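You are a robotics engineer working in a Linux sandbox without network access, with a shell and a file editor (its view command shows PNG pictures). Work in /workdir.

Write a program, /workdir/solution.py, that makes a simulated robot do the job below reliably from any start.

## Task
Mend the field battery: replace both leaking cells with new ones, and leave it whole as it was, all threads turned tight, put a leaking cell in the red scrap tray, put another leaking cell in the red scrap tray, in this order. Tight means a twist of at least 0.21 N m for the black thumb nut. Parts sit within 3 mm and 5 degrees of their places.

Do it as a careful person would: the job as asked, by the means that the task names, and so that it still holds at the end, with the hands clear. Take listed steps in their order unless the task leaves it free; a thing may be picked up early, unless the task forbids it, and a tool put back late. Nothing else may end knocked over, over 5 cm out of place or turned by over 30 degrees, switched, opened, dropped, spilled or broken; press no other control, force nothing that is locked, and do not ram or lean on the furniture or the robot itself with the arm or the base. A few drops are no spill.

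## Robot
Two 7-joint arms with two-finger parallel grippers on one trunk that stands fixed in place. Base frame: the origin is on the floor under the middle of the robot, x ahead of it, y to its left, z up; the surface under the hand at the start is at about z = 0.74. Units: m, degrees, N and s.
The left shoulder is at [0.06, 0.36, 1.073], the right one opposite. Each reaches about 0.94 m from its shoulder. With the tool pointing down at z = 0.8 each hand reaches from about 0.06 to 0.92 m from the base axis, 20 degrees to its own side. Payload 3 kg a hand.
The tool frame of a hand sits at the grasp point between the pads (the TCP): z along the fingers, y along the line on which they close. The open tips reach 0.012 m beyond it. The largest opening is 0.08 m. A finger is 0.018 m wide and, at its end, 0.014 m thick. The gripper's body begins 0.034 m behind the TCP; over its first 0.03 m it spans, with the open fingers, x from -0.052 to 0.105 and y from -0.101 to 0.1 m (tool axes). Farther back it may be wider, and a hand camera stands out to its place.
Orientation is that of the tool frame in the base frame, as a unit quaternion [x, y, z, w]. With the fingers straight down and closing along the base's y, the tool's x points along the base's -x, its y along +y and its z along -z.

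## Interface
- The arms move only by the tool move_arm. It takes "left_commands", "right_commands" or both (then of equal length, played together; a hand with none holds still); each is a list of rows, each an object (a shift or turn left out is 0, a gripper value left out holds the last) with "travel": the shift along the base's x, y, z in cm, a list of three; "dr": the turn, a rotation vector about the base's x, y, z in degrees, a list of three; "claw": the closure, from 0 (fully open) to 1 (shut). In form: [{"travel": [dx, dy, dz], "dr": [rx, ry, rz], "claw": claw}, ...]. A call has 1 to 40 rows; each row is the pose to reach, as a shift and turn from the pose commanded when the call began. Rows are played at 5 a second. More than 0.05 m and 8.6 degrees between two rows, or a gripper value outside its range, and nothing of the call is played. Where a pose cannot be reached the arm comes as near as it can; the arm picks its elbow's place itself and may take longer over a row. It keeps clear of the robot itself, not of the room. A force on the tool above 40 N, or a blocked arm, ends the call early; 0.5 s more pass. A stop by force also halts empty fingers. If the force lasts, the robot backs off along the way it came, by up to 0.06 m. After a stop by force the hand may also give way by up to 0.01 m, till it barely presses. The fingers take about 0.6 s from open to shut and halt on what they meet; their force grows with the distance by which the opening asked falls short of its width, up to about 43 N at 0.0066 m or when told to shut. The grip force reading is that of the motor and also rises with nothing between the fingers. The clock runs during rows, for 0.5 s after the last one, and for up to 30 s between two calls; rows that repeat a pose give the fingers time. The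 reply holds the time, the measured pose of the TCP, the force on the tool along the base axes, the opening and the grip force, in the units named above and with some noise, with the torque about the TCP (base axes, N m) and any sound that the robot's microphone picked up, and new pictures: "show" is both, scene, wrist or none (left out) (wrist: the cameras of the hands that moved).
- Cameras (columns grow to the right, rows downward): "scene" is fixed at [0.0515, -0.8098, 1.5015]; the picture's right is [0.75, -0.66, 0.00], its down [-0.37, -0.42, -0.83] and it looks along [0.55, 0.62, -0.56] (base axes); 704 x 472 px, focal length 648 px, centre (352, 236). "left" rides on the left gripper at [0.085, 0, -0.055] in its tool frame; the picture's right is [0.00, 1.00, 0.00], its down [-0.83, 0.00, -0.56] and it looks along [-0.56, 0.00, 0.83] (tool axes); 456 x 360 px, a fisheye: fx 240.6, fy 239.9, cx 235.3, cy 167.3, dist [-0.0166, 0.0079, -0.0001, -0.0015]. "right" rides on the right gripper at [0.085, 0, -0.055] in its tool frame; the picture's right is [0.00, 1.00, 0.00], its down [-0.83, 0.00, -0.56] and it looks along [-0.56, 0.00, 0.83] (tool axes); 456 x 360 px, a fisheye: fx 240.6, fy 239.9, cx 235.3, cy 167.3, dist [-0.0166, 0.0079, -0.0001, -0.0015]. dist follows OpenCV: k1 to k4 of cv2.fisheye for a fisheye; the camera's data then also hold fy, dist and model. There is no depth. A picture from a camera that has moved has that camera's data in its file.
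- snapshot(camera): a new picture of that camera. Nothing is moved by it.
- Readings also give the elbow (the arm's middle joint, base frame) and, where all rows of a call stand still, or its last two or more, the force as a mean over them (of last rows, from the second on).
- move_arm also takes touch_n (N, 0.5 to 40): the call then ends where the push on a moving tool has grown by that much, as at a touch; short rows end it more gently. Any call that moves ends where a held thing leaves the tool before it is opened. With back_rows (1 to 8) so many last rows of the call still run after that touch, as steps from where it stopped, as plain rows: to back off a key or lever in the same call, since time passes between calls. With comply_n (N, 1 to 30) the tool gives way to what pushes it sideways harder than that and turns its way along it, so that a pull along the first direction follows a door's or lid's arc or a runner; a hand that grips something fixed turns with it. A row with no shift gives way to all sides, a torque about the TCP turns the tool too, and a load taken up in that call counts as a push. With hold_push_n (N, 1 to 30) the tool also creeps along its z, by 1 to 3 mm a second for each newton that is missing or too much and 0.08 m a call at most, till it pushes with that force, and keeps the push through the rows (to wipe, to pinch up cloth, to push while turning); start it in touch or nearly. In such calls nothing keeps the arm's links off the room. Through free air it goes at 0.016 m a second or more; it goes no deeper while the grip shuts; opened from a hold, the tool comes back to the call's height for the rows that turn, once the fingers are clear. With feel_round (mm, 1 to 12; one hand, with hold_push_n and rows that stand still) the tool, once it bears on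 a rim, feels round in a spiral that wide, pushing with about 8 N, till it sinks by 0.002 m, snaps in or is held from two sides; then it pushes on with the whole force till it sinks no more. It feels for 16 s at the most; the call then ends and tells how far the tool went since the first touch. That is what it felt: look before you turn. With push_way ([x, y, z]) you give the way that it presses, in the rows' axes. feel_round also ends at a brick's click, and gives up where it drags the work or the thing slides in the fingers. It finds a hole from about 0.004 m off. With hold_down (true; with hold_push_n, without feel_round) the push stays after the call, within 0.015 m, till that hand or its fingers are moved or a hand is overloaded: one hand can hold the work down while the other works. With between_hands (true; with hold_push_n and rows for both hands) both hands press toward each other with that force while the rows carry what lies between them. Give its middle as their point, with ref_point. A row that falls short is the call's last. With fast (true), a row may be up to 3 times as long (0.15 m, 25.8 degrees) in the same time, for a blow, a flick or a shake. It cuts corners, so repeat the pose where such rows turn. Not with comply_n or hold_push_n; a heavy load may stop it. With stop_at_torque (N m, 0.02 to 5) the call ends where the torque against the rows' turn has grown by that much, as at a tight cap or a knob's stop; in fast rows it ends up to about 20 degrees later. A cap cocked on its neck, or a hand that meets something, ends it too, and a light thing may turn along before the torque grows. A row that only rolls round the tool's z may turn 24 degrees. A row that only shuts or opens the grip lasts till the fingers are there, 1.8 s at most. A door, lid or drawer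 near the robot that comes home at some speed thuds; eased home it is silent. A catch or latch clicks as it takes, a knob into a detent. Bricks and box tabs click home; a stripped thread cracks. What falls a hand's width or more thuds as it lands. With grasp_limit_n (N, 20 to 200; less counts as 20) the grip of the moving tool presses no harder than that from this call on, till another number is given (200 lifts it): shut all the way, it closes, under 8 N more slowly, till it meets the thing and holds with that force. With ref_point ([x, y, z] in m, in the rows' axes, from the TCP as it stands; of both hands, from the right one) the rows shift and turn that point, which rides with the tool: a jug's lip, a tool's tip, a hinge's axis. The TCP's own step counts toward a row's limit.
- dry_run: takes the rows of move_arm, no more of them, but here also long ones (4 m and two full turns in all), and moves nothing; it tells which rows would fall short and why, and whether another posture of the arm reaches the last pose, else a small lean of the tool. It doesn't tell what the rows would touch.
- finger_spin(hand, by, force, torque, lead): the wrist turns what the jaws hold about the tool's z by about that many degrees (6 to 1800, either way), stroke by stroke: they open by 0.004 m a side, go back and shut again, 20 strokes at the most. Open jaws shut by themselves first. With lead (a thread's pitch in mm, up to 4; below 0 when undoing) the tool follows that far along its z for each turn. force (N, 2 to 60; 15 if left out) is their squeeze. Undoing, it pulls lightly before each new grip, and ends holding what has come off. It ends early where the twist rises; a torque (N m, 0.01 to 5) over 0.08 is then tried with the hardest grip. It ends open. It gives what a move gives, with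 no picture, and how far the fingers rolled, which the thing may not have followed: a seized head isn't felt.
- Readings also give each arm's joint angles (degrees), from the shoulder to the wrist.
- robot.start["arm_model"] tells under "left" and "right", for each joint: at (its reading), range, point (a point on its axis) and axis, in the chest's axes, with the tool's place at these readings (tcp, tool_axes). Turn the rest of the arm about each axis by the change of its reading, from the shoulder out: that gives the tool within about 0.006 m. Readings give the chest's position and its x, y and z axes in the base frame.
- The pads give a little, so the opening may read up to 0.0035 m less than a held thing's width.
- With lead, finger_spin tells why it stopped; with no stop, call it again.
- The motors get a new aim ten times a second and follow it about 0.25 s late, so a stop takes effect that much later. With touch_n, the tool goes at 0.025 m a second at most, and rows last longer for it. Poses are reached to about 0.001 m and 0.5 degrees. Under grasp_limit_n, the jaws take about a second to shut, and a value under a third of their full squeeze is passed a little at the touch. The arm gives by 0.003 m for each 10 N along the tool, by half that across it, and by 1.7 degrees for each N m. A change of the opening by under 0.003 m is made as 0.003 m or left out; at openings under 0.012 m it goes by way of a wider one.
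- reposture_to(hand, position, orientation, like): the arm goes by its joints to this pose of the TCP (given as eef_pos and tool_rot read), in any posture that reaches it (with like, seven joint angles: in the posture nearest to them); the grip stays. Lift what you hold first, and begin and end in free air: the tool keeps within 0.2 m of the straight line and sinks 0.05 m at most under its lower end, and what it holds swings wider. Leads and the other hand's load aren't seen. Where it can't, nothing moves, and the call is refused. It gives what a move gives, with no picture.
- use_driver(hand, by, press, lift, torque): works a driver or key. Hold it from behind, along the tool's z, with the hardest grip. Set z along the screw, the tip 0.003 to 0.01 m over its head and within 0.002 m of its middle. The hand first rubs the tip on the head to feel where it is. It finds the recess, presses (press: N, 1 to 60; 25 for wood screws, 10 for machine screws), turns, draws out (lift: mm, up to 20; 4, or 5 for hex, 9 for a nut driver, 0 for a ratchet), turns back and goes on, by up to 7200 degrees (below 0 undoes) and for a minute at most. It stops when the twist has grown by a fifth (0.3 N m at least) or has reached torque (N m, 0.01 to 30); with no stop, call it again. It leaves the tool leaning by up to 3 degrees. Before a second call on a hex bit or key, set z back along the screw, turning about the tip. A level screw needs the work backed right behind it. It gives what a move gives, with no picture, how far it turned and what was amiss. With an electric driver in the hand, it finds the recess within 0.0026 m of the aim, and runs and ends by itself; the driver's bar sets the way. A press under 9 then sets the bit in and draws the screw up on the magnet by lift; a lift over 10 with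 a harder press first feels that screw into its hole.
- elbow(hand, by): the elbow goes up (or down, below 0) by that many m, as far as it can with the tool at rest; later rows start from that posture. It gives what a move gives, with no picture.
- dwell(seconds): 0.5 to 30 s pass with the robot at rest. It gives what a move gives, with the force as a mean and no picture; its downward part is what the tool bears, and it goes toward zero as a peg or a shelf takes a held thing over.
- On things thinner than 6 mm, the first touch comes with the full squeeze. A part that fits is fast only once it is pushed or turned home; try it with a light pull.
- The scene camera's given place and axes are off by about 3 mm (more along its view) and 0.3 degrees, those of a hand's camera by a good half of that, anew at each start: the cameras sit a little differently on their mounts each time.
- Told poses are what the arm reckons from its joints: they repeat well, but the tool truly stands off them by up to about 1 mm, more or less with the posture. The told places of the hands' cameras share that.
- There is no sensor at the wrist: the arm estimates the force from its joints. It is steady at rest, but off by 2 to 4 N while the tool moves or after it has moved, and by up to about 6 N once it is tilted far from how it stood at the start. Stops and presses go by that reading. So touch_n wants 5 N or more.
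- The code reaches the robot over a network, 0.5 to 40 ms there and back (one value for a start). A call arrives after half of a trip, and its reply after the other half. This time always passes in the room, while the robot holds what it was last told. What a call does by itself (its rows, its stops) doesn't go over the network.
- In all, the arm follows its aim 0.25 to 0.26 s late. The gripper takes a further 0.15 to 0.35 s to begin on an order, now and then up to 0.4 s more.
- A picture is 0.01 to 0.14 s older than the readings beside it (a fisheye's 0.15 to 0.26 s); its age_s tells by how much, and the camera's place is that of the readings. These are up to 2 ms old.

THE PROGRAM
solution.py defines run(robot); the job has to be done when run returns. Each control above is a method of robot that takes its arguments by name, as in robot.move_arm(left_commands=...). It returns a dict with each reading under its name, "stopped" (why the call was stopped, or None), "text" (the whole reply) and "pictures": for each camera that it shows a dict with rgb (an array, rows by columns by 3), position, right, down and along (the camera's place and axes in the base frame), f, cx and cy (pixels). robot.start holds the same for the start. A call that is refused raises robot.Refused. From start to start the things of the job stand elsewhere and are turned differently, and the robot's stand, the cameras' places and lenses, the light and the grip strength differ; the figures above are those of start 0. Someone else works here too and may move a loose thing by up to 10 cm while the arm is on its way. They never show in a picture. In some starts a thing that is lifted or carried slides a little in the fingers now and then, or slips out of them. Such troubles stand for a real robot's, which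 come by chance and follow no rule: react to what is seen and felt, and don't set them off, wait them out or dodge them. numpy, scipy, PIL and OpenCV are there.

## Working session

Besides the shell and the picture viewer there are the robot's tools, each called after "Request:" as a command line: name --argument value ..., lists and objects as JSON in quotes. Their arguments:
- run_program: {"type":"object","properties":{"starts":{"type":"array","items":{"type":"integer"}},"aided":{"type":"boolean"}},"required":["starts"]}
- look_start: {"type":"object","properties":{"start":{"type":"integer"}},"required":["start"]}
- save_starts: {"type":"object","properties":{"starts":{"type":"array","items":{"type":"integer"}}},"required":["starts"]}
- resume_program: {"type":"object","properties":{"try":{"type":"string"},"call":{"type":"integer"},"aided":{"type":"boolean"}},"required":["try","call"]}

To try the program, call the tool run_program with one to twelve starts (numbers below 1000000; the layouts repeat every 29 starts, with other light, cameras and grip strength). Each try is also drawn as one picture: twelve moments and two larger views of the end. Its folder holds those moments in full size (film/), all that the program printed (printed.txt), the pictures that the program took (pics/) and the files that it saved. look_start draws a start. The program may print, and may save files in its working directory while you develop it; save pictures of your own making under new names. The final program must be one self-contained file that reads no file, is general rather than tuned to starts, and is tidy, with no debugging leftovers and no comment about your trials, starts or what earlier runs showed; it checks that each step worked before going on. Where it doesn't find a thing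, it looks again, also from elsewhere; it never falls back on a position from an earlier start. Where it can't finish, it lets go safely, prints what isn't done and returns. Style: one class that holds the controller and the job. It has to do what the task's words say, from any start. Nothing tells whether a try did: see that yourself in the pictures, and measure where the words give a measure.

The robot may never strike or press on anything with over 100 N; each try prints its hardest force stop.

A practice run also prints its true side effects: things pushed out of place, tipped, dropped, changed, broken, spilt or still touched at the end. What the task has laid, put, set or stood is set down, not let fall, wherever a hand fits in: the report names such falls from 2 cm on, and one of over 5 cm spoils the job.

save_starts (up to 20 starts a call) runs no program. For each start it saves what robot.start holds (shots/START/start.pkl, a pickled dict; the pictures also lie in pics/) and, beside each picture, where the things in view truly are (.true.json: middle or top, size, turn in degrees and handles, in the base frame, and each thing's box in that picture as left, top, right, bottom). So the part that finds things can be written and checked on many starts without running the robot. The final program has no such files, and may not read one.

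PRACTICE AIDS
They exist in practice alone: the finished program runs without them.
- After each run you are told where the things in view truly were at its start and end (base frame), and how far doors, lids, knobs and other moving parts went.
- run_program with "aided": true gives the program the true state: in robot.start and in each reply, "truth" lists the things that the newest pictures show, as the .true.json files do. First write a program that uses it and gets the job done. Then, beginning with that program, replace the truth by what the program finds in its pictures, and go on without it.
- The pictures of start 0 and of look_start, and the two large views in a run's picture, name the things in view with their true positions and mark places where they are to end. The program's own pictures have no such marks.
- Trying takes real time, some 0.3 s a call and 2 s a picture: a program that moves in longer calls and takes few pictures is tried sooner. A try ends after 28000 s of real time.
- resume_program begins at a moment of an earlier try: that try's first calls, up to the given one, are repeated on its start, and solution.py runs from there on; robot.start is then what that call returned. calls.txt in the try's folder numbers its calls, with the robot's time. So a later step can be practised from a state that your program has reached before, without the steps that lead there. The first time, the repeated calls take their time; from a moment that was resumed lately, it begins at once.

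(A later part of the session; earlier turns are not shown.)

```bash
cd /workdir; wc -l src/*; cat src/d_job.py
```

```text
  118 src/a_head.py
  502 src/b_vision.py
  332 src/c_motion.py
  630 src/d_job.py
  119 src/z_dev.py
 1701 total
    # ------------------------------------------------------------------ keeping the model true

    def survey(self, outlooks):
        """Pictures of the whole bench, from both hands if they are free."""
        views = []
        for hand in [self.hand] if self.held else sorted(SIDES, key=lambda hand: hand != self.hand):
            self.use(hand)
            if not self.held:
                self.open_to(OPEN)
            for x, y, z, pitch in outlooks:
                self.travel((x, SIDES[hand] * y, z), (0, pitch, 0))
                views.append(self.look())
        self.map_bench(views)
        return views

    def inspect(self, pos):
        """Pictures of a place from all sides."""
        self.use(self.nearest_hand(pos))
        self.open_to(OPEN)
        views = []
        for yaw in sorted(self.yaws(0, 90, 330), reverse=bool(self.angles()[0] > WRIST_MIDDLE[self.hand])):
            above = np.array([*pos[:2], BENCH + .19]) - self.yawed(yaw) @ (.02, 0, 0)
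            if self.can_reach(above, np.array([yaw, 0, 0])):
                self.travel(above, (yaw, 0, 0))
                views.append(self.look())
        return views

    def find(self, groups, views, within=None, near=None):
        """Finds each group in the views, or else in further ones from other places."""
        looked_further = False
        for group in groups:
            while not self.search(views, group, self.bench_top() if within is None else within, near=near):
                if looked_further:
                    raise RuntimeError(f"the {group[0].kind} is nowhere to be seen")
                views, looked_further = views + self.survey(MORE_OUTLOOKS), True
            self.things += [thing for thing in group if thing not in self.things]
        return views

    def around(self, pos, radius):
        """The part of the bench near a place where a thing can have got to."""
        return self.bench_top(8) & (np.linalg.norm(GRID[..., :2] - pos[:2], axis=-1) < radius)

    def refit(self, views, group):
        """Fits a group from where it should be and, in doubt, also from beside that. Tells how well it fits."""
        lead, fits = group[0], []
        pos, rot = lead.pos, lead.rot
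        for x, y in product((0, -.005, .005), repeat=2):
            self.put(group, pos + (x, y, 0), rot)
            proof = self.proof(views, group, self.slack(lead, .004, 3)) - .05 * bool(fits)
            fits.append((proof, lead.pos, lead.rot))
            if fits[0][0] > SURE_PROOF:
                break
        proof, *pose = max(fits, key=lambda fit: fit[0])
        self.put(group, *(pose if proof > LEAST_PROOF else (pos, rot)))
        return proof

    def confirm(self, views, group):
        """Fits a group where it should be; in doubt, also looks for a better fit nearby in the newest view."""
        lead, proof = group[0], self.refit(views, group)
        if proof > SURE_PROOF and (lead.perched or not lead.astray):
            return
        to_beat = max(proof + .08, LEAST_PROOF)
        if not self.search(views[-1:], group, self.around(lead.pos, .16), to_beat) and proof < LEAST_PROOF:
            lead.astray = lead.kind in PARTS
            raise RuntimeError(f"the {lead.kind} is not where it was")

    def check_battery(self, view, *parts):
        """Fits the battery as a whole, then the given parts, which have some play, one by one."""
        self.confirm([view], self.battery)
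        for part in parts:
            if self.proof([view], [part], self.slack(part, .001, .7)) < LEAST_PROOF:
                raise RuntimeError(f"the {part.kind} is not in its place")

    def note_grip(self, thing, width):
        self.held, self.grip = thing, self.grip_on(thing, self.surface(thing, .004)[0], *self.pose(), width)

    def check_grip(self, view):
        """Measures how the held thing sits in the fingers, for it may have slid or swung."""
        thing, axes = self.held, self.yawed(self.angles()[0])
        pos, rot, fits = thing.pos, thing.rot, []
        for swing, slid in product((0, 3), (0, .004, .008, .012)):
            self.put([thing], pos - slid * UP, rot)
            proof = self.proof([view], [thing], np.array([.0003, .0003, .003, 0, swing, .2]), axes)
            fits.append((proof - 5 * slid - .02 * swing, thing.pos, thing.rot))
        proof, thing.pos, thing.rot = max(fits, key=lambda fit: fit[0])
        self.note_grip(thing, self.grip.width)
        return proof

    def recover(self, thing):
        """After a trouble: frees the hand and finds out where everything is now."""
        scene = thing.pos
        if self.held:
            self.rise()
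            self.park(scene)
        self.open_to(max(self.width(), PARTS[thing.kind].width + .016))
        self.rise()
        views = self.inspect(scene) + self.survey(OUTLOOKS)
        if thing in self.battery:
            self.battery.remove(thing)
        self.things.remove(thing)
        try:
            for group in [self.battery] + [[other] for other in self.things if other not in self.battery]:
                if self.refit(self.nearest_views(views, group[0].pos), group) < LEAST_PROOF:
                    self.search(views, group, self.around(group[0].pos, .16), SURE_PROOF)
        finally:
            self.things.append(thing)
        self.locate(thing, views)
        along, across, _ = np.abs((scene - self.battery[0].pos) @ self.battery[0].rot)
        if not self.parts("bar") and along < .2 + thing.solids[0][2] and across < .1:
            for link in self.parts("link"):
                if link is not thing and not self.locate(link, views):
                    self.knocked_off.append(link)

    def locate(self, part, views):
        """Finds a part that may have fallen, and tells whether it is in its place on the battery."""
        if part in self.battery:
            self.battery.remove(part)
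        seated = self.fit_in_seat(part, views)
        part.astray = not seated
        if seated:
            self.battery.append(part)
        else:
            self.find([[part]], views, self.around(part.pos, .6), near=part.pos)
        return seated

    def fit_in_seat(self, thing, views):
        """Moves a part into its seat if the views show it there, and tells whether they do."""
        if thing.seat is None or any(part.seat == thing.seat and self.alike(thing, part) for part in self.battery):
            return False
        pos, rot, place = thing.pos, thing.rot, self.seat_place(thing)
        if np.linalg.norm((pos - place)[:2]) < .06:
            thing.perched, fits = True, []
            for lower in (0, .0075) if thing.kind == "nut" else (0,):
                self.put([thing], place - lower * UP, self.battery[0].rot @ (LEVEL if rot[2, 2] > 0 else FLIPPED))
                proof = self.proof(self.nearest_views(views, place), [thing], self.slack(thing, .002, 2))
                fits.append((proof, thing.pos, thing.rot))
            proof, thing.pos, thing.rot = max(fits, key=lambda fit: fit[0])
            if LEAST_PROOF < proof < GOOD_PROOF:
                self.search(views, [thing], self.around(place, .06), proof - PERCHED_DOUBT / 2, near=place)
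            off = thing.pos - place
            if proof > .4 and max(np.linalg.norm(off[:2]), off[2]) < .003 and abs(thing.rot[2, 2]) > .997:
                self.settle(thing, BENCH)
                thing.pos, thing.perched = place + min(off[2], 0) * UP * (thing.kind == "nut"), False
                return True
        self.put([thing], pos, rot)
        return False

    # ------------------------------------------------------------------ taking and putting

    def stays(self, thing, views, limit):
        """Fits a thing to the views, and tells whether it lies about as it was thought to."""
        pos, rot = thing.pos, thing.rot
        if thing in self.battery:
            self.check_battery(views[-1], thing)
        else:
            self.confirm(views, [thing])
        turned = 0 if self.round_from_above(thing) else np.linalg.norm(thing.rot[:, 0] - rot[:, 0])
        tipped = np.linalg.norm(thing.rot[:, 2] - rot[:, 2])
        return np.linalg.norm(thing.pos - pos) < limit and max(turned, tipped) < .25

    def overlook(self, bar):
        """Finds the bar in a picture that shows both its ends, which those from close by do not."""
        yaw = min(self.yaws(self.heading(bar.rot[:, 1]), 180), key=abs)
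        self.travel(np.array([*bar.pos[:2], BENCH + .2]), (yaw, 0, 0))
        bar.astray = True
        self.confirm([self.look()], [bar])

    def drag(self, bar):
        """Hooks the fingertips into two of the bar's holes and draws it away from what it lies beside."""
        obstacles = self.obstacles(bar)
        offsets = obstacles[obstacles[:, 2] > BENCH + .03] - bar.pos
        way = -bar.rot[:, 1] * np.sign(offsets[np.linalg.norm(offsets, axis=1).argmin()] @ bar.rot[:, 1])
        angles, opening = np.array([self.yaws(self.heading(-way), 360, 360)[0], -22, 0]), LINKS[-1] - .014
        middle = bar.pos + .005 * way - self.tool(angles) @ GRIPPER_CORNERS[-1]
        tcp = max((middle + bar.rot[:, 0] * hole / 2 for hole in LINKS[::2]),
                  key=lambda tcp: self.clearance(obstacles, tcp, angles, opening))
        self.travel(tcp, angles)
        self.open_to(opening)
        self.go(tcp + .012 * UP, angles, touch=8)
        self.lift(-.016, touch=6, pace=.0015)
        self.go(self.pose()[0] + .08 * way, touch=20)
        self.lift(.02)
        bar.pos = bar.pos + .08 * way

    def shove(self, thing, start, way, angles):
        self.travel(start, angles)
        self.open_to(0)
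        if not self.go(start, angles, touch=8):
            self.go(start + .09 * way, touch=10)
            thing.pos = thing.pos + .07 * way
        self.lift(.04, touch=10)

    def make_room(self, thing):
        """Moves a thing that lies too close to others for the fingers, if there is a way to."""
        if thing.kind == "bar" and thing.pos[2] < BENCH + .009:
            self.drag(thing)
        elif self.failed_grasps and thing.pos[2] < BENCH + .035 and (stroke := self.choose_shove(thing)):
            self.shove(thing, *stroke)
        else:
            return
        raise RuntimeError(f"the {thing.kind} had to be moved clear first")

    def reach(self, thing):
        """Brings the open fingers round a thing, after a look from above and another from close by."""
        def approach(above):
            self.failed_grasps = failed + [grasp.angles]
            turn = 0 if self.round_from_above(thing) else self.heading((thing.rot @ rot.T)[:, 0])
            goal = thing.pos + self.yawed(turn) @ (grasp.tcp - pos) + above * UP
            angles = grasp.angles + (turn, 0, 0)
            if above:
                self.go(np.array([*goal[:2], self.pose()[0][2]]), angles)
            if self.go(goal, angles, touch=8) and self.pose()[0][2] > goal[2] + .004:
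                raise RuntimeError(f"something is in the way to the {thing.kind}")

        failed = self.failed_grasps
        if thing.kind == "bar" and thing not in self.battery:
            self.overlook(thing)
        for _ in range(5):
            self.failed_grasps = failed
            self.rise()
            grasp, pos, rot = self.choose_grasp(thing), thing.pos, thing.rot
            if grasp.gap < .002 and thing not in self.battery:
                self.make_room(thing)
            self.travel(grasp.tcp + .06 * UP, grasp.angles)
            self.open_to(grasp.opening)
            views = [self.look()]
            if self.stays(thing, views, .012):
                approach(.028)
                if self.stays(thing, views + [self.look()], .006):
                    break
        else:
            raise RuntimeError(f"the {thing.kind} keeps moving")
        approach(0)
        return grasp

    def take(self, thing):
        grasp = self.reach(thing)
        if thing.kind == "nut" and thing in self.battery:
            self.unscrew(thing)
        self.shut()
        self.hold(thing, grasp.width)

    def hold(self, thing, width):
        """Checks that the shut fingers hold the thing, notes how, and lifts it."""
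        if abs(self.width() - width) > .004:
            raise RuntimeError(f"the fingers missed the {thing.kind}")
        tcp, tool = self.pose()
        closing = tool[:, 1] @ thing.rot
        if abs(closing[2]) > .7 or thing.kind in ("link", "bar") and width == PARTS[thing.kind].width:
            squared = np.round(closing / np.abs(closing).max() * .51)
        else:
            squared = closing * (1, 1, 0)
        thing.rot = thing.rot @ Rotation.align_vectors([closing], [squared])[0].as_matrix()
        thing.pos = thing.pos - tool[:, 1] * ((thing.pos - tcp) @ tool[:, 1])
        self.proof([self.look()], [thing], np.array([.0005, .0003, .0005, 0, 0, .3]), self.yawed(self.angles()[0]))
        thing.astray = thing.perched = False
        self.failed_grasps = []
        self.note_grip(thing, width)
        if thing in self.battery:
            self.battery.remove(thing)
        if self.lift(PARTS[thing.kind].sink + .004, touch=25):
            raise RuntimeError(f"the {thing.kind} does not come free")
        self.rise()

    def let_go(self):
        """Opens the fingers, draws the hand up and takes a picture of what it left."""
        self.open_to(self.grip.width + .016)
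        self.lift(.03)
        return self.look()

    def set_down(self, spot, yaw):
        """Lowers the held thing till it rests on a level surface at a spot, and lets go."""
        thing, (tcp, angles) = self.held, self.landing_pose(spot, yaw)
        touched = self.go(tcp + .008 * UP, angles, touch=8) or self.lift(-.022, touch=6, pace=.0015)
        if not touched or self.pose()[0][2] > tcp[2] + .015:
            self.shunned.append(spot[None])
            raise RuntimeError(f"the {thing.kind} does not come to rest where it should")
        thing.astray = self.grip.tilt > 10
        self.settle(thing, spot[2])
        self.confirm([self.let_go()], [thing])

    def settle(self, thing, floor):
        """Notes that a thing comes to rest on a level surface in the way that is nearest to how it is held."""
        rest, height, _ = min(RESTS[thing.kind], key=lambda rest: abs(rest[0][2, 2] - thing.rot[2, 2]))
        flat = 2 if abs(rest[2, 2]) < .5 else 0
        thing.rot = self.yawed(self.heading(thing.rot[:, flat]) - self.heading(rest[:, flat])) @ rest
        thing.pos = np.array([*thing.pos[:2], floor + height])

    def park(self, goal):
        spot, yaw = self.parking_spot(goal)
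        self.travel(*self.landing_pose(spot, yaw))
        self.check_grip(self.look())
        self.set_down(spot, yaw)

    def seat_place(self, thing):
        """Where a part belongs; a link belongs midway over its two cells."""
        holder = self.battery[0]
        place = holder.pos + holder.rot @ (thing.seat, 0, PARTS[thing.kind].seat)
        cells = [t.pos for t in self.battery if "cell" in t.kind and abs(t.seat - thing.seat) < .03]
< truncated lines 306-320 >
...ce(thing) + above * UP + off, yaw)

        def check():
            view = self.look()
            if self.check_grip(view) < LEAST_PROOF / 2:
                raise RuntimeError(f"the {thing.kind} is not where the fingers took it")
            self.check_battery(view)
            if not self.grip.ready:
                raise RuntimeError(f"the {thing.kind} has swung in the fingers")

        def gap():
            return thing.pos[2] - self.seat_place(thing)[2]

        self.travel(*aim(0, aside))
        check()
        self.travel(*aim(0, aside))
        for attempt, (along, sideways, turn) in enumerate(NUDGES * (thing.kind == "bar")):
            if self.go(*aim(part.sink + .006, aside), touch=8) and gap() > part.sink + .012:
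                raise RuntimeError(f"something is in the way of the {thing.kind}")
            check()
            self.go(*aim(part.sink + .005, self.battery[0].rot @ (along, sideways, 0), turn), touch=8)
            self.lift(-part.sink - .01, touch=6, pace=.002)
            if gap() > .0025 and attempt and thing.kind != "bar":
                self.play([{}] * 3, hold_push_n=8, feel_round=3)
            if gap() < .0025:
                break
            self.lift(part.sink + .006 - gap())
        else:
            raise RuntimeError(f"the {thing.kind} does not go into its place")
        self.settle(thing, BENCH)
        thing.pos = self.seat_place(thing)
        self.battery.append(thing)
        self.check_battery(self.let_go(), thing)

    def scrap(self, tray):
        """Looks at the tray from beside it, and stands the held cell in it, clear of its walls and contents."""
        thing = self.held
        for _ in range(3):
            was, away = tray.pos, self.heading(thing.pos - tray.pos)
            yaw = min(self.yaws(away + 90, 180), key=lambda yaw: abs(yaw - self.angles()[0]))
            self.travel(tray.pos + self.yawed(away) @ (.11, 0, .16), (yaw, 0, 0))
            view = self.look()
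            self.check_grip(view)
            self.confirm([view], [tray])
            if np.linalg.norm(tray.pos - was) < .02:
                break
        inside = [t.pos for t in self.things if t.kind == "leaking cell" and t is not thing and self.in_tray(t, tray)]
        spots = [tray.pos + tray.rot @ (x, 0, TRAY_FLOOR) for x in (-.027, .027)]
        spot = max(spots, key=lambda spot: min([np.linalg.norm(spot - pos) for pos in inside], default=1))
        yaw = self.landing_yaw(spot, self.yaws(), self.obstacles(thing), -.004)
        if yaw is None:
            raise RuntimeError("there is no room for the hand over the tray")
        self.travel(self.pose()[0], self.landing_pose(spot, yaw)[1])
        self.go(*self.landing_pose(spot + .08 * UP, yaw))
        self.set_down(spot, yaw)
        if not self.in_tray(thing, tray):
            raise RuntimeError("the leaking cell is not in the tray")

    @staticmethod
    def in_tray(thing, tray):
        return bool((np.abs((thing.pos - tray.pos) @ tray.rot) < (.052, .042, .03)).all())

    def persist(self, thing, step):
        """Repeats a step till it is done with a thing. After each trouble it finds out where everything is."""
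        troubled = False
        for _ in range(12):
            try:
                if troubled:
                    self.recover(thing)
                troubled = False
                if step():
                    return
            except RuntimeError as trouble:
                print(f"Trouble: {trouble}.")
                troubled = True
        raise TimeoutError(f"the {thing.kind} could not be put in place")

    def bring(self, thing, goal, deliver=None):
        """Takes a thing and delivers it, or else parks it upright on its way to where goal tells.

        It is parked first if it has fallen over, if it lies where only the other hand reaches,
        or if its fall has knocked a link off the battery.
        """
        def step():
            hand = self.nearest_hand(thing.pos, goal())
            direct = max(self.stretch(hand, thing.pos), self.stretch(hand, goal())) < REACH
            self.use(hand if direct else self.nearest_hand(thing.pos))
            self.take(thing)
            if deliver and direct and self.grip.ready and not self.knocked_off:
                deliver()
                return True
            self.park(goal())
            while self.knocked_off:
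                self.install(self.knocked_off.pop())
            return not deliver and abs(thing.rot[2, 2]) > .9

        self.persist(thing, step)

    def install(self, part):
        def deliver():
            self.seat()
            if part.kind == "nut":
                self.run_down(part)

        self.bring(part, lambda: self.seat_place(part), deliver)

    # ------------------------------------------------------------------ the thumb nuts

    def stroke(self, nut, way, force):
        """Turns a nut by one stroke of the wrist: way is 1 to undo it, -1 to do it up."""
        self.wind_back(nut, way)
        self.shut(force)
        if abs(self.width() - PARTS["nut"].width) > .004:
            raise RuntimeError("the fingers missed the nut")
        rise = way * STROKE / 360 * THREAD_PITCH
        self.twist(way * STROKE, rise)
        nut.pos = nut.pos + rise * UP

    def wind_back(self, nut, way):
        """Brings the open fingers round the nut to where a stroke begins."""
        if self.width() < PARTS["nut"].width + .008:
            self.open_to(PARTS["nut"].width + .012)
        yaw = WRIST_MIDDLE[self.hand] - way * STROKE / 2
        self.twist(yaw - self.angles()[0])
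        self.go(nut.pos + PARTS["nut"].grasp * UP, np.array([yaw, 0, 0]))

    def unscrew(self, nut):
        """Spins a nut up its stud till it is off the thread and between the fingers."""
        top = self.seat_place(nut)[2]
        while nut.pos[2] < top - .0005:
            self.stroke(nut, 1, FULL_GRIP)
        for _ in range(2):
            self.wind_back(nut, 0)
            self.receive(self.ask("finger_spin", hand=self.hand, by=-720, force=25, lead=-1000 * THREAD_PITCH))
            if "come off" in (self.state["stopped"] or ""):
                nut.pos = self.pose()[0] - PARTS["nut"].grasp * UP
                return
        self.wind_back(nut, 0)      # a nut that only rested on the thread gives no such sign
        proof = self.proof([self.look()], [nut], np.array([.0005, .0005, .003, 0, 0, 0]))
        if proof < SURE_PROOF or nut.pos[2] < top - .002:
            raise RuntimeError("the nut does not come off its stud")

    def twist_felt(self):
        """Turns a nut on in short steps, till the fingers slip on it if it is home, and returns the peak twist."""
        self.shut()
        twists = []
        for _ in range(8):
            self.twist(-20)
            twists.append(self.torque())
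        return float(np.mean(sorted(twists)[-3:]))

    def travel_left(self, nut):
        return nut.pos[2] - self.battery[0].pos[2] - NUT_HOME

    def run_down(self, nut):
        """Spins a nut down till it is just short of the bar. Running freely, it gives the torque reading's zero."""
        torques = []
        self.go(nut.pos + PARTS["nut"].grasp * UP, touch=8)
        while self.travel_left(nut) > STROKE / 360 * THREAD_PITCH:
            self.stroke(nut, -1, 20)
            torques.append(self.torque())
        self.idling[nut.seat] = self.hand, np.median(torques)
        self.check_battery(self.let_go(), nut)

    def tighten(self, nut):
        """Turns a nut that has been run down till it has twice borne the full twist."""
        if nut not in self.battery or self.travel_left(nut) > .003:
            self.install(nut)
        hand, zero = self.idling[nut.seat]
        self.use(hand)
        self.reach(nut)
        twists = np.zeros(0)
        while len(twists) < 9 and np.sum(twists > TIGHT) < 2:
            self.wind_back(nut, -1)
            twists = np.append(twists, self.twist_felt() - zero)
        nut.pos, self.failed_grasps = nut.pos - self.travel_left(nut) * UP, []
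        self.check_battery(self.let_go(), nut)
        if np.sum(twists > TIGHT) < 2:
            raise RuntimeError(f"a nut bears only {np.median(twists):.2f} N m")
        print(f"A nut is tight at {twists[-1]:.2f} N m.")
        return True

    # ------------------------------------------------------------------ the job

    def model_battery(self):
        """The whole battery, not yet placed."""
        parts = [self.thing("holder", (0, 0, 0))]
        for kind, seats in (("new cell", POCKETS), ("link", LINKS), ("bar", (0,)), ("nut", STUDS)):
            for seat in seats:
                parts.append(self.thing(kind, (seat, 0, NUT_HOME if kind == "nut" else PARTS[kind].seat)))
                parts[-1].seat = seat
        return parts

    def calibrate(self):
        """Measures where the hand's camera truly sits, from views of the battery with the wrist turned."""
        side, holder = SIDES[self.hand], self.battery[0]
        for _ in range(3):
            outward, views = holder.rot[:, 0] * side * np.sign(holder.rot[1, 0]), []
            for out, height, turn in ((.03, .19, 0), (.11, .135, 0), (.1, .145, 90), (.08, .145, 180)):
                self.travel(holder.pos + out * outward + height * UP, (-side * turn, 0, 0))
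                views.append(self.look())
            if self.fit_mount(views) > .65:
                return
            self.mount[self.hand] = np.zeros(6)
            self.find([self.battery], self.survey(OUTLOOKS))
        raise RuntimeError(f"the {self.hand} camera's pictures do not agree with each other")

    def fit_mount(self, views):
        """Fits the camera's place and the battery together, from several first guesses. Tells how well."""
        holder, others = self.battery[0], [thing for thing in self.things if thing not in self.battery]
        pos, rot, fits = holder.pos, holder.rot, []
        for x, y in product((0, -.003, .003), repeat=2):
            self.mount[self.hand] = np.array([x, y, 0, 0, 0, 0], float)
            self.put(self.battery, pos + views[0].tool @ (x, y, 0) / 2, rot)
            for view in views:
                self.aim(view)
            share = self.refine(views, self.battery, others, self.slack(holder, .004, 2), mount=True,
                                reaches=(12, 10, 8, 6, 4, 3, 2.5, 2, 2))
            fits.append((share, self.mount[self.hand], holder.pos, holder.rot))
        share, self.mount[self.hand], *pose = max(fits, key=lambda fit: fit[0])
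        self.put(self.battery, *pose)
        return share

    def read_cells(self):
        """Tells from the front which cells leak, and by the rings round the pockets which way up each goes."""
        holder = self.battery[0]
        self.travel(holder.pos + (-.05, 0, .135), (0, 0, 0))
        view = self.look()
        self.check_battery(view)
        angle = np.radians(np.arange(0, 360, 6))
        circle = np.c_[np.cos(angle), np.sin(angle), np.zeros(len(angle))]

        def warm(points):
            colours = self.colours_at(view, points[self.in_sight(view, points, self.things)])
            return np.sum(colours & WARM > 0) > np.sum(colours & BLUE > 0)

        for cell in self.parts("new cell"):
            foot = np.array([*cell.pos[:2], holder.pos[2]])
            cell.rot = LEVEL if warm(foot + .0205 * circle + .0325 * UP) else FLIPPED
            if warm(np.concatenate([foot + .0165 * circle + z * UP for z in (.037, .041, .045)])):
                cell.kind, cell.solids = "leaking cell", SOLIDS["leaking cell"]

    def parts(self, kind):
        return [thing for thing in self.battery if thing.kind == kind]

    def take_stock(self):
        """Finds the battery, the tray and the spare cells. Returns the spares."""
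        for hand in SIDES:
            self.hand = hand
            self.retire()
        self.battery = self.model_battery()
        self.tray, *spares = (self.thing(kind, (0, 0, 0)) for kind in ("tray", "new cell", "new cell"))
        self.find([self.battery, [self.tray]] + [[spare] for spare in spares], self.survey(OUTLOOKS))
        self.read_cells()
        for hand in sorted(SIDES, key=lambda hand: hand != self.hand):
            self.use(hand)
            self.calibrate()
        return spares

    def mend(self, spares):
        """Opens the battery, swaps the leaking cells and closes it again. Returns the leaking cells."""
        leaking, whole = self.parts("leaking cell"), len(self.battery)
        if len(leaking) != len(spares):
            raise RuntimeError(f"{len(leaking)} cells seem to leak, not {len(spares)}")
        nuts = sorted(self.parts("nut"), key=lambda nut: self.nearest_hand(nut.pos) != self.hand)
        covers = self.parts("bar") + [link for link in self.parts("link")
                                      if any(abs(cell.seat - link.seat) < .03 for cell in leaking)]
        ways_up = [np.sign(cell.rot[2, 2]) for cell in leaking]
        for part in nuts + covers:
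            self.bring(part, lambda: self.seat_place(part))
        for cell in leaking:
            self.bring(cell, lambda: self.tray.pos)
        for cell, way_up in zip(leaking, ways_up):
            spare = max(spares, key=lambda spare: spare.rot[2, 2] * way_up)
            spares.remove(spare)
            spare.seat, spare.way_up = cell.seat, way_up
            self.install(spare)
        for part in covers[::-1]:
            self.install(part)
        nuts.sort(key=lambda nut: self.nearest_hand(self.seat_place(nut)) != self.hand)
        for nut in nuts:
            self.install(nut)
        for nut in nuts[::-1]:      # only now, for a nut tightened by itself tips the bar
            self.persist(nut, lambda: self.tighten(nut))
        if len(self.battery) != whole or self.parts("leaking cell"):
            raise RuntimeError("the battery is not whole")
        return leaking

    def stand_down(self):
        """Sets down whatever is held, opens the fingers and takes the hand clear."""
        for _ in range(3):
            try:
                if self.held:
                    self.rise()
                    self.park(self.held.pos)
                self.open_to(self.width() + .016)
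                self.retire()
                return
            except RuntimeError as trouble:
                print(f"Trouble: {trouble}.")

    def run(self):
        to_do = ["mend the battery", "put a leaking cell in the tray", "put another leaking cell in the tray"]
        try:
            leaking = self.mend(self.take_stock())
            to_do.pop(0)
            for cell in leaking:
                self.bring(cell, lambda: self.tray.pos, lambda: self.scrap(self.tray))
                to_do.pop(0)
        except Exception as trouble:
            print(f"Giving up: {trouble}.")
        self.stand_down()
        print(f"Not done: {'; '.join(to_do)}." if to_do else "The battery is mended, both cells are in the tray.")


def run(robot):
    BatteryMender(robot).run()
```

```bash
cd /workdir; cat mont2.py; ls runs/047_start87/pics/*.png | sort -t/ -k4 -n | awk '{print NR-1, $0}' | sed -n '80,130p'
```

```text
import glob,cv2,json,sys,numpy as np
# python3 mont2.py RUN cols scale idx...
d='/workdir/runs/'+sys.argv[1]; ims=[]; c=int(sys.argv[2]); z=float(sys.argv[3])
F=sorted([f for f in glob.glob(d+'/pics/*.png') if not f.split('/')[-1].startswith('000')],key=lambda f:int(f.split('/')[-1].split('_')[0]))
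for k in sys.argv[4:]:
    im=cv2.resize(cv2.imread(F[int(k)]),None,fx=z,fy=z,interpolation=cv2.INTER_AREA if z<1 else cv2.INTER_CUBIC); cv2.putText(im,k,(3,14),0,.5,(0,255,255),1); ims.append(im)
while len(ims)%c: ims.append(ims[0]*0)
cv2.imwrite('/workdir/v/a.png',np.vstack([np.hstack(ims[i:i+c]) for i in range(0,len(ims),c)]))
79 runs/047_start87/pics/463_left.png
80 runs/047_start87/pics/466_left.png
81 runs/047_start87/pics/469_left.png
82 runs/047_start87/pics/473_left.png
83 runs/047_start87/pics/476_left.png
84 runs/047_start87/pics/481_left.png
85 runs/047_start87/pics/527_left.png
86 runs/047_start87/pics/532_left.png
87 runs/047_start87/pics/535_left.png
88 runs/047_start87/pics/575_left.png
89 runs/047_start87/pics/580_right.png
90 runs/047_start87/pics/583_right.png
91 runs/047_start87/pics/610_right.png
92 runs/047_start87/pics/616_left.png
93 runs/047_start87/pics/621_left.png
94 runs/047_start87/pics/624_left.png
95 runs/047_start87/pics/627_left.png
96 runs/047_start87/pics/630_left.png
97 runs/047_start87/pics/633_left.png
98 runs/047_start87/pics/635_left.png
99 runs/047_start87/pics/639_right.png
100 runs/047_start87/pics/641_right.png
101 runs/047_start87/pics/645_right.png
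102 runs/047_start87/pics/651_right.png
103 runs/047_start87/pics/654_right.png
104 runs/047_start87/pics/657_right.png
105 runs/047_start87/pics/660_right.png
106 runs/047_start87/pics/663_right.png
107 runs/047_start87/pics/665_right.png
108 runs/047_start87/pics/669_left.png
109 runs/047_start87/pics/671_left.png
110 runs/047_start87/pics/697_right.png
111 runs/047_start87/pics/699_right.png
112 runs/047_start87/pics/703_left.png
113 runs/047_start87/pics/705_left.png
114 runs/047_start87/pics/711_right.png
115 runs/047_start87/pics/714_right.png
116 runs/047_start87/pics/720_right.png
117 runs/047_start87/pics/723_right.png
118 runs/047_start87/pics/726_right.png
119 runs/047_start87/pics/729_right.png
120 runs/047_start87/pics/732_right.png
121 runs/047_start87/pics/734_right.png
122 runs/047_start87/pics/738_left.png
123 runs/047_start87/pics/740_left.png
124 runs/047_start87/pics/767_right.png
125 runs/047_start87/pics/769_right.png
126 runs/047_start87/pics/773_left.png
127 runs/047_start87/pics/775_left.png
128 runs/047_start87/pics/789_right.png
129 runs/047_start87/pics/792_right.png
```

```bash
cd /workdir; cat src/a_head.py; cat src/c_motion.py
```

```text
"""Mends the field battery: swaps its two leaking cells for new ones and scraps them."""
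from itertools import product
from types import SimpleNamespace

import cv2
import numpy as np
from scipy import ndimage
from scipy.spatial import cKDTree
from scipy.spatial.transform import Rotation

BENCH = 0.74
UP = np.array([0.0, 0.0, 1.0])
LEVEL = np.eye(3)
FLIPPED = np.diag([1.0, -1.0, -1.0])
ON_SIDE = np.array([[1.0, 0.0, 0.0], [0.0, 0.0, -1.0], [0.0, 1.0, 0.0]])
ON_PEG_AND_SIDE = Rotation.from_euler("x", 120, degrees=True).as_matrix()
ON_PEG_AND_END = Rotation.from_euler("y", 149, degrees=True).as_matrix()
TOOL_DOWN = np.diag([-1.0, 1.0, -1.0])
SIDES = {"left": 1, "right": -1}

# A solid is an upright prism in its thing's own frame:
# (x, y, half length, half width, corner radius, bottom, top). A cell's z points to its plus end.
STUDS = (-.16, .16)
LINKS = (-.092, 0, .092)
POCKETS = (-.115, -.069, -.023, .023, .069, .115)
BAND = 0.0117           # where a new cell's orange band begins
PEG = 0.017             # width of the peg on a link
PLATE = 0.0126          # thickness of a link
CAN = (0, 0, .0154, .0154, .0154, -.031, .0292)
SOLIDS = {
    "new cell": [(0, 0, .0167, .0167, .0167, *ends) for ends in ((-.0296, BAND), (BAND, .0279))] + [CAN],
    "leaking cell": [(0, 0, .0167, .0167, .0167, -.0296, .0279), CAN],
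    "nut": [(0, 0, .0145, .0145, .0145, -.002, .0075), (0, 0, .009, .009, .009, -.0075, -.002)],
    "link": [(0, 0, .0452, .0212, .0125, -.0063, .0063),
             (0, 0, .0085, .0085, .0085, .0065, .027),
             (0, 0, .0067, .0067, .0067, .029, .0295)],
    "bar": [(0, 0, .175, .0149, .007, -.0058, .0058)],
    "holder": [(0, 0, .18, .028, .006, .003, .0324)]
              + [(x, 0, .004, .004, .004, .032, .094) for x in STUDS]
              + [(x, 0, .003, .003, .003, .094, .098) for x in STUDS],
    "tray": [(0, 0, .063, .053, .008, -.017, .0185)],
}
# A mark is a circle on a face: (x, z, radius, the side it faces).
MARKS = {
    "nut": [(0, side * .0075, .004, side) for side in (-1, 1)],
    "link": [(x, .0065, .003, 1) for x in (-.023, .023)],
    "bar": [(x, side * .006, radius, side) for side in (-1, 1)
            for radius, places in ((.0055, STUDS), (.0103, LINKS)) for x in places],
    "holder": [(x, .0324, radius, 1) for x in POCKETS for radius in (.0185, .0225)],
}
# The ways a thing can lie on the bench: (orientation, height of its origin, headings to try).
ANY_WAY, HALF_WAY = range(0, 360, 15), range(0, 180, 10)
RESTS = {
    "new cell": [(LEVEL, .033, [0]), (FLIPPED, .033, [0]), (ON_SIDE, .0165, ANY_WAY)],
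    "leaking cell": [(LEVEL, .0305, [0]), (FLIPPED, .0305, [0]), (ON_SIDE, .0165, HALF_WAY)],
    "nut": [(LEVEL, .0075, [0]), (FLIPPED, .0075, [0]), (ON_SIDE, .0148, ANY_WAY)],
    "link": [(LEVEL, .0065, HALF_WAY), (ON_SIDE, .021, ANY_WAY),
             (ON_PEG_AND_SIDE, .0215, ANY_WAY), (ON_PEG_AND_END, .0287, ANY_WAY)],
    "bar": [(LEVEL, .006, range(0, 180, 3))],
    "holder": [(LEVEL, 0, range(0, 180, 4))],
    "tray": [(LEVEL, .02, HALF_WAY)],
}
# Per part: its width in the fingers, how far above its origin they take it, the height of its
# origin when seated, how far it sinks from where it can first catch on its way there, the tilt
# from which it still rights itself, and the pinches for when it lies on its side:
# (how far along its axis, yaw from that axis, width).
CELL = SimpleNamespace(width=.0328, grasp=.022, seat=.0383, sink=.024, rights=20,
                       lying=[(along, 0, .0328) for along in (-.014, 0, .014)] + [(0, 90, .0605)])
PARTS = {
    "new cell": CELL,
    "leaking cell": CELL,
    "link": SimpleNamespace(width=.0418, grasp=.007, seat=.0675, sink=.013, rights=65, lying=[(.019, 0, PEG)]),
    "bar": SimpleNamespace(width=.0298, grasp=.0082, seat=.08, sink=.024, rights=55, lying=[(0, 90, .012)]),
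    "nut": SimpleNamespace(width=.0293, grasp=.0065, seat=.101, sink=.0045, rights=45, lying=[(.003, 0, .0293)]),
}
# How the aim of the bar is varied from try to try: (along the battery, across it, degrees).
NUDGES = np.array([(0, 0, 0), (1, 0, 0), (-1, 0, 0), (0, 0, 1), (0, 0, -1), (0, 1, 0), (0, -1, 0)]) * (.0012, .001, .35)
NUT_HOME = 0.0935       # height of a nut that bears on the bar
THREAD_PITCH = 0.00125
STROKE = 260            # degrees that the wrist turns a nut in one go
TIGHT = 0.3             # N m; leaves a margin over the 0.21 asked for
TRAY_FLOOR = -0.016     # from the tray's origin

SHOULDER = np.array([.06, .36])
REACH = 0.8
SAFE_HEIGHT = BENCH + 0.12      # all on the bench that has to be passed over is lower
WRIST_MIDDLE = {"left": -70, "right": 70}       # the yaw in the middle of each wrist's range
# However the arm is bent, its wrist stays in a cylinder round the tool's z: (radius, where it begins).
WRIST = (.16, -.155)
# What of the hand comes lowest as it pitches, in the tool frame: the wrist, the body, then the fingertips.
GRIPPER_CORNERS = np.array([(-WRIST[0], 0, WRIST[1]), (WRIST[0], 0, WRIST[1]),
                            (-.054, 0, -.036), (.092, 0, -.032), (.107, 0, -.048),
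                            (-.009, 0, .0125), (.009, 0, .0125)])
# Boxes round one half of the gripper's body, its bracket and its camera: (least corner, greatest corner).
GRIPPER_BODY = [[(-.024, -1, -1), (.024, .102, -.034)], [(-.034, -1, -1), (.034, .102, -.047)],
                [(-.054, -1, -1), (.06, .028, -.043)], [(.06, -1, -1), (.106, .035, -.035)]]
OPEN = 0.08
FULL_GRIP = 200
MOST_ROWS = 40
# Where a hand looks over the bench from: (x, y to its own side, z, pitch).
OUTLOOKS = [(.5, .22, 1.08, 20), (.64, .26, 1.02, 0)]
MORE_OUTLOOKS = [(.42, .02, 1.04, 20), (.73, .08, .98, 0), (.7, .42, .98, 0), (.48, .5, 1.04, 20)]

# Colour classes of a pixel, as bits.
BARE, BLUE, GREY, DARK, TAN, WARM, YELLOW, RED = (1 << bit for bit in range(8))
MIRRORED = GREY | DARK | TAN | WARM     # what a shiny face may show
PAINT = {"new cell": BLUE, "leaking cell": WARM, "nut": DARK, "link": YELLOW, "bar": GREY,
         "holder": DARK | GREY | BLUE | WARM, "tray": RED}
LEAST_PROOF, SURE_PROOF, GOOD_PROOF = 0.3, 0.5, 0.7
LEAST_VOTES = 10        # points that have to speak for turning a cell's model end for end
PERCHED_DOUBT = 0.08    # a pose that is free in every way has to fit better by this much

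# The bench is mapped on this grid of points.
GRID_STEP = 0.008
GRID = np.stack(np.meshgrid(np.arange(.16, 1.05, GRID_STEP), np.arange(-.8, .8, GRID_STEP), BENCH,
                            indexing="ij"), -1)[:, :, 0]


    # ------------------------------------------------------------------ moving the hand at work

    def pose(self):
        return (np.array(self.state[self.hand + "_eef_pos"]),
                Rotation.from_quat(self.state[self.hand + "_tool_rot"]).as_matrix())

    def angles(self):
        """The tool's yaw, pitch and roll from straight down; the wrist joint tells the yaw's full turns."""
        angles = Rotation.from_matrix(self.pose()[1] @ TOOL_DOWN).as_euler("ZYX", degrees=True)
        wrist = SIDES[self.hand] * (self.state[self.hand + "_joint angles"][6] - 20)
        angles[0] += 360 * round((wrist - angles[0]) / 360)
        return angles

    @staticmethod
    def tool(angles):
        return Rotation.from_euler("ZYX", angles, degrees=True).as_matrix() @ TOOL_DOWN

    def width(self):
        return self.state[self.hand + "_grip_width"]

    def torque(self):
        return self.state[self.hand + "_ft_torque"][2]

    def ask(self, control, **arguments):
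        try:
            return getattr(self.robot, control)(**arguments)
        except self.robot.Refused as refusal:
            raise RuntimeError(f"{control} was refused: {refusal}") from None

    def receive(self, reply):
        """Takes in a reply, and notices if the held thing has gone."""
        self.state = reply
        if self.held:
            thing, (tcp, tool) = self.held, self.pose()
            thing.pos, thing.rot = tcp + tool @ self.grip.pos, tool @ self.grip.rot
            if self.width() < self.grip.width - .008 or "held thing" in (reply["stopped"] or ""):
                self.held, thing.astray = None, True
                raise RuntimeError(f"the {thing.kind} slipped out of the fingers")

    def play(self, rows, **options):
        self.receive(self.ask("move_arm", **{self.hand + "_commands": rows}, **options))
        return self.state["stopped"]

    def rows(self, shift, swing, count):
        """Even steps that shift the tool and change its angles, also by more than half a turn."""
        start, tool = self.angles(), self.pose()[1]
        rows, turn = [], np.zeros(3)
        for share in np.arange(1, count + 1) / count:
            short = Rotation.from_matrix(self.tool(start + swing * share) @ tool.T).as_rotvec(degrees=True)
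            long = short * (1 - 360 / max(np.linalg.norm(short), 1))
            turn = min(short, long, key=lambda way: np.linalg.norm(way - turn))
            rows.append({"travel": (100 * shift * share).tolist(), "dr": turn.tolist()})
        return rows

    def go(self, pos, angles=None, touch=None, pace=.005):
        """Moves the tool to a pose. With touch (N) it goes by pace a row, and tells whether it met something."""
        shift, swing = pos - self.pose()[0], np.zeros(3) if angles is None else angles - self.angles()
        count = int(max(np.linalg.norm(shift) / (pace if touch else .04), np.linalg.norm(swing) / 8)) + 1
        if count >= MOST_ROWS:
            return self.go(pos - shift / 2, self.angles() + swing / 2, touch, pace) or self.go(pos, angles, touch, pace)
        rows = self.rows(shift, swing, count)
        if touch:
            return bool(self.play(rows, touch_n=touch))
        if self.play(rows + rows[-1:]):
            raise RuntimeError(f"the {self.hand} arm was stopped: {self.state['stopped']}")
        return False

    def lift(self, height, **options):
        return self.go(self.pose()[0] + height * UP, **options)

    def twist(self, degrees, rise=0.0):
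        """Rolls the downward tool about its own axis, anticlockwise seen from above."""
        count = int(abs(degrees) / 22) + 1
        rows = [{"travel": [0, 0, 100 * rise * k / count], "dr": [0, 0, degrees * k / count]}
                for k in range(1, count + 1)]
        if self.play(rows):
            raise RuntimeError(f"the {self.hand} wrist was stopped: {self.state['stopped']}")

    def open_to(self, opening):
        self.held = None
        self.play([{"claw": float(np.clip(1 - opening / OPEN, 0, 1))}])

    def shut(self, force=FULL_GRIP):
        """Shuts the fingers, and again if a stop by force has halted them short of a firm grip."""
        for _ in range(3):
            if not self.play([{"claw": 1.0}], grasp_limit_n=force):
                return
        raise RuntimeError(f"the {self.hand} fingers were stopped: {self.state['stopped']}")

    def passing_height(self, pitch=0):
        """The TCP's height at which the hand and what it holds pass over everything on the way to a pitch."""
        points = GRIPPER_CORNERS
        if self.held:
            points = np.r_[points, self.grip.points]
        return SAFE_HEIGHT + self.depth(points, np.linspace(self.angles()[1], pitch, 9)).max()

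    def rise(self, pitch=0):
        lack = self.passing_height(pitch) - self.pose()[0][2]
        if lack > .002:
            self.lift(lack)

    def travel(self, pos, angles):
        """Goes over everything to above a place, no lower than it is."""
        self.rise(angles[1])
        self.go(np.array([pos[0], pos[1], max(pos[2], self.passing_height(angles[1]))]), np.array(angles, float))

    def can_reach(self, pos, angles):
        """Whether the arm can travel to above a pose and go down to it."""
        tcp = self.pose()[0]
        above = np.array([pos[0], pos[1], self.passing_height(angles[1])])
        rows = self.rows(above - tcp, angles - self.angles(), 12)
        rows.append({**rows[-1], "travel": (100 * (pos - tcp)).tolist()})
        return "fall short" not in self.ask("dry_run", **{self.hand + "_commands": rows})["text"]

    def retire(self):
        self.travel((.38, SIDES[self.hand] * .48, 1.02), (0, 0, 0))

    def use(self, hand):
        if self.hand not in (None, hand):
            self.retire()
        self.hand = hand

    def look(self):
        picture = self.ask("snapshot", camera=self.hand)["pictures"][self.hand]
        return self.make_view(picture, self.hand, *self.pose(), self.width())

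    # ------------------------------------------------------------------ choosing hands, grasps and places

    @staticmethod
    def stretch(hand, pos):
        return np.linalg.norm(pos[..., :2] - SHOULDER * (1, SIDES[hand]), axis=-1)

    def nearest_hand(self, *places):
        return min(SIDES, key=lambda hand: max(self.stretch(hand, place) for place in places))

    @staticmethod
    def heading(direction):
        return np.degrees(np.arctan2(direction[1], direction[0]))

    def yaws(self, heading=0.0, period=15, span=STROKE):
        """The yaws within a span of the wrist that lie a whole number of periods from a heading."""
        yaws = heading % period + np.arange(-360, 360, period)
        return yaws[np.abs(yaws - WRIST_MIDDLE[self.hand]) <= span / 2]

    def awkwardness(self, yaw):
        """What it costs to turn the wrist to a yaw, in metres of room that it is worth."""
        return 3e-5 * abs(yaw - self.angles()[0]) + 4e-5 * abs(yaw - WRIST_MIDDLE[self.hand])

    def across_battery(self):
        """The yaw at which the fingers close across the battery, the camera on the hand's own side."""
        return self.yaws(self.heading(self.battery[0].rot[:, 0]), 180, 180)[0]

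    def bench_top(self, gaps=14):
        """The bench as mapped, with the gaps filled that things standing on it leave."""
        return ndimage.binary_closing(np.pad(self.bare, 20), iterations=gaps)[20:-20, 20:-20]

    def inland(self):
        """How far each point of the map is from where the bench ends or is hidden."""
        return ndimage.distance_transform_edt(self.bench_top()) * GRID_STEP

    def obstacles(self, but):
        """Points on the known things, and on a slope over what else keeps the bench from being seen."""
        depth = ndimage.distance_transform_edt(~self.bare) * GRID_STEP
        enclosed, behind = self.bench_top(), GRID[..., 0] > self.battery[0].pos[0] + .1
        height = np.minimum(1.4 * depth, np.where(enclosed, .033, .3))
        unknown = (GRID + height[..., None] * UP)[(depth > .015) & (depth < .2) & (enclosed | behind)]
        return np.concatenate([unknown] + [self.surface(thing, .006)[0] for thing in self.things if thing is not but])

    def clearance(self, obstacles, tcp, angles, opening):
        """The least gap between the obstacles and the hand at a pose."""
        obstacles = obstacles[np.linalg.norm(obstacles[:, :2] - tcp[:2], axis=1) < .3]
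        x, y, z = ((obstacles - tcp) @ self.tool(angles)).T
        points, half = np.c_[x, np.abs(y), z], opening / 2
        boxes = np.array(GRIPPER_BODY + [[(-.013, half + .004, -1), (.013, half + .042, -.008)],
                                         [(-.01, half, -1), (.01, half + .016, .012)]])
        gaps = np.maximum(boxes[:, None, 0] - points, points - boxes[:, None, 1]).max(-1)
        to_wrist = np.maximum(np.hypot(x, y) - WRIST[0], z - WRIST[1])[obstacles[:, 2] < SAFE_HEIGHT]
        return min(gaps.min(initial=1.0), to_wrist.min(initial=1.0))

    @staticmethod
    def depth(points, pitches):
        """How far points of the tool frame reach below the TCP at each pitch."""
        angle = np.radians(pitches)
        return (np.outer(points[:, 2], np.cos(angle)) - np.outer(points[:, 0], np.sin(angle))).max(0)

    def grip_on(self, thing, points, tcp, tool, width):
        """How a thing with these surface points sits in a hand, and how that hand best sets it down.

        pitch brings it as nearly the right way up as the hand's bulk allows, or else lays it on its side;
        tilt is what is left.
        """
        grip = SimpleNamespace(pos=(thing.pos - tcp) @ tool, rot=tool.T @ thing.rot, width=width,
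                               points=(points - tcp) @ tool)
        pitches = np.arange(-55, 55, .25)
        upright = -self.depth(grip.rot[None, :, 2], pitches)
        tilts = np.degrees(np.arccos(np.clip(upright * thing.way_up if thing.way_up else abs(upright), -1, 1)))
        blocked = self.depth(GRIPPER_CORNERS[:-2], pitches) > self.depth(grip.points, pitches)
        stands = tilts < PARTS[thing.kind].rights
        best = np.argmin(np.where(stands, tilts, 90 + abs(tilts - 90)) + .02 * abs(pitches) + 360 * blocked)
        grip.pitch, grip.tilt, grip.stands = pitches[best], tilts[best], stands[best]
        grip.ready = abs(grip.pitch) < 10 and grip.tilt < 6 and width == PARTS[thing.kind].width
        return grip

    def pinches(self, thing):
        """The ways to pinch a thing as it lies: (point, yaws, width)."""
        part, axis = PARTS[thing.kind], thing.rot[:, 2]
        top = thing.pos + part.grasp * axis * np.sign(axis[2])
        if thing in self.battery and thing.kind != "nut":
            return [(top, [self.across_battery()], part.width)]
        if thing.kind in ("link", "bar") and abs(thing.rot[2, 1]) < .7:
            yaws = self.yaws(self.heading(thing.rot[:, 0]), 180, 350)
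            if thing.kind == "link" and axis[2] < 0:    # held near one end, it can be tipped over the other
                return [(thing.pos + along * thing.rot[:, 0] + .004 * UP, yaws, part.width) for along in (-.03, .03)]
            by_peg = [(thing.pos + .022 * axis, self.yaws(), PEG)] if thing.kind == "link" else []
            return [(top, yaws, part.width)] + by_peg
        if thing.kind == "link" and axis[2] < -.25:     # the fingers stand it on its side
            yaws = self.yaws(self.heading(thing.rot[:, 0]), 180, 350)
            return [(thing.pos + along * thing.rot[:, 0] + .012 * UP, yaws, PLATE) for along in (-.024, .024)]
        if abs(axis[2]) > .8:
            return [(top, self.yaws(), part.width)]
        return [(thing.pos + along * axis + .002 * UP, self.yaws(self.heading(axis) + turn, 180, 350), width)
                for along, turn, width in part.lying]

    def choose_grasp(self, thing):
        """The best grasp within reach: one with room for the hand that lets the thing be carried upright."""
        obstacles, points = self.obstacles(thing), self.surface(thing, .006)[0]
        obstacles = obstacles[np.linalg.norm(obstacles - thing.pos, axis=1) < .3]
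        choices = []
        for pitch in sorted(range(-40, 50, 5), key=abs):
            for point, yaws, width in self.pinches(thing):
                for yaw, (higher, spare) in product(yaws, ((0, .024), (0, .012), (.004, .024))):
                    tcp, angles, opening = point + higher * UP, np.array([yaw, pitch, 0]), min(width + spare, OPEN)
                    if tcp[2] - self.depth(GRIPPER_CORNERS, pitch)[0] < BENCH:
                        continue
                    gap = self.clearance(obstacles, tcp, angles, opening)
                    grip = self.grip_on(thing, points, tcp, self.tool(angles), width)
                    failures = sum(np.abs(angles - failed).max() < 12 for failed in self.failed_grasps)
                    merit = (min(gap, .025) + 20 * min(gap, .002) + .02 * (grip.ready - failures)
                             - 1e-3 * max(grip.tilt, 4) - self.awkwardness(yaw)
                             - 1e-4 * (abs(pitch) + abs(grip.pitch)) - .004 * (spare < .02) - 2 * higher)
                    choices.append(SimpleNamespace(merit=merit, tcp=tcp, angles=angles, opening=opening,
                                                   width=width, gap=gap,
                                                   easy=grip.ready and gap > .004 and not failures))
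            if thing in self.battery or any(choice.easy for choice in choices):
                break
        tried = set()
        for choice in sorted(choices, key=lambda choice: -choice.merit):
            way = choice.angles[0], choice.angles[1] // 20
            if way not in tried and len(tried) < 16 and self.can_reach(choice.tcp, choice.angles):
                return choice
            tried.add(way)
        raise RuntimeError(f"the {thing.kind} is out of reach")

    def choose_shove(self, thing):
        """The best stroke of the shut fingers, if any, that gets a thing into the open: (start, way, angles)."""
        obstacles, points = self.obstacles(thing), self.surface(thing, .008)[0]
        obstacles = obstacles[np.linalg.norm(obstacles - thing.pos, axis=1) < .35]
        nearby, inland, choices = cKDTree(obstacles[:, :2]), self.inland(), []
        for way in (self.yawed(heading)[:, 0] for heading in range(0, 360, 10)):
            rooms = [nearby.query((points + far * way)[:, :2])[0].min() for far in (0, .02, .05, .08)]
            if min(rooms[1:]) < min(rooms[0], .008) or inland[self.cell(thing.pos + .08 * way)] < .12:
                continue
            rear = np.array([*thing.pos[:2], BENCH + .02]) + ((points - thing.pos) @ way).min() * way
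            for back, *angles in product((.014, .035), self.yaws(self.heading(way), 45), (0, -25, 25), [0]):
                start = rear - back * way
                gap = min(self.clearance(obstacles, start + far * way, angles, 0) for far in (0, .09))
                if gap > -.003 and self.clearance(points, start, angles, 0) > 0:
                    choices.append((rooms[-1] + 5 * min(gap, .004), start, way, np.array(angles)))
        choices.sort(key=lambda choice: -choice[0])
        return next((choice[1:] for choice in choices[:20] if self.can_reach(choice[1], choice[3])), None)

    def carrying_pose(self, pos, yaw):
        """The tool's place and angles that hold the held thing at a place, as upright as can be."""
        angles = np.array([yaw, self.grip.pitch, 0])
        return pos - self.tool(angles) @ self.grip.pos, angles

    def landing_pose(self, spot, yaw):
        """The same for the held thing just touching a level surface at a spot."""
        tcp, angles = self.carrying_pose(spot, yaw)
        tcp[2] = spot[2] + self.depth(self.grip.points, angles[1])[0]
        return tcp, angles

    def poses_at(self, spot, yaw):
        """The pose that sets the held thing down and, if it will lie, the slanted one to stand it up from."""
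        tcp, angles = self.landing_pose(spot, yaw)
        if self.grip.stands:
            return [(tcp, angles)]
        foot = -self.tool(angles) @ self.grip.rot[:, 2] * (self.held.way_up or 1)
        return [(tcp, angles), (spot + .02 * UP, np.array([self.yaws(self.heading(foot), 360, 360)[0], -30, 0]))]

    def landing_yaw(self, spot, yaws, obstacles, room):
        """Of these yaws, the handiest at which the hand has room to set its load down at a spot, if any."""
        choices = []
        for yaw in yaws:
            gap = min(self.clearance(obstacles, *pose, self.grip.width + .024) for pose in self.poses_at(spot, yaw))
            if gap > room:
                choices.append((self.awkwardness(yaw) - min(gap, .025), yaw))
        for _, yaw in sorted(choices):
            if all(self.can_reach(*pose) for pose in self.poses_at(spot, yaw)):
                return yaw
        return None

    def parking_spot(self, goal):
        """The nearest bare place for the held thing that leaves room to take every loose thing again."""
        thing = self.held
        room, inland = ndimage.distance_transform_edt(self.bare) * GRID_STEP, self.inland()
        obstacles, holder = self.obstacles(thing), self.battery[0]
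        others = cKDTree(np.concatenate([self.surface(t, .01)[0] for t in self.things if t is not thing]
                                        + self.shunned)[:, :2])
        footprint = (self.surface(thing, .02)[0] - thing.pos)[:, :2]
        low = [t for t in self.things if t.kind in ("nut", "link", "bar") and t not in self.battery + [thing]]
        spots = GRID[::2, ::2][self.bare[::2, ::2]]
        spots = spots[np.maximum(self.stretch(self.hand, spots), self.stretch(self.nearest_hand(goal), spots)) < .72]
        way = np.linalg.norm((spots - thing.pos)[:, :2], axis=1) + np.linalg.norm((spots - goal)[:, :2], axis=1)
        spots = spots[np.argsort(way + .3 * (spots[:, 0] > holder.pos[0] - .08))]
        tall = "cell" in thing.kind
        margin = .07 if tall else .045 if self.grip.ready else .09
        free = .03 if tall or self.grip.ready else .07
        yaws = [self.angles()[0]] if thing.kind in ("link", "bar") and self.grip.ready else self.yaws(period=45)
        for ease in (1, .75, .5):
            for spot in spots:
                rim = spot[:2] + footprint
                cells = self.cell(rim)
                if (room[cells].min() < free * ease or inland[cells].min() < .09 * ease
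                        or others.query(rim)[0].min() < margin * ease
                        or tall and any(np.linalg.norm((t.pos - spot)[:2]) < .12 + .03 * ease for t in low)):
                    continue
                yaw = self.landing_yaw(spot, yaws, obstacles, .02 * ease)
                if yaw is not None:
                    return spot, yaw
        raise RuntimeError(f"there is no room to put the {thing.kind} down")
```

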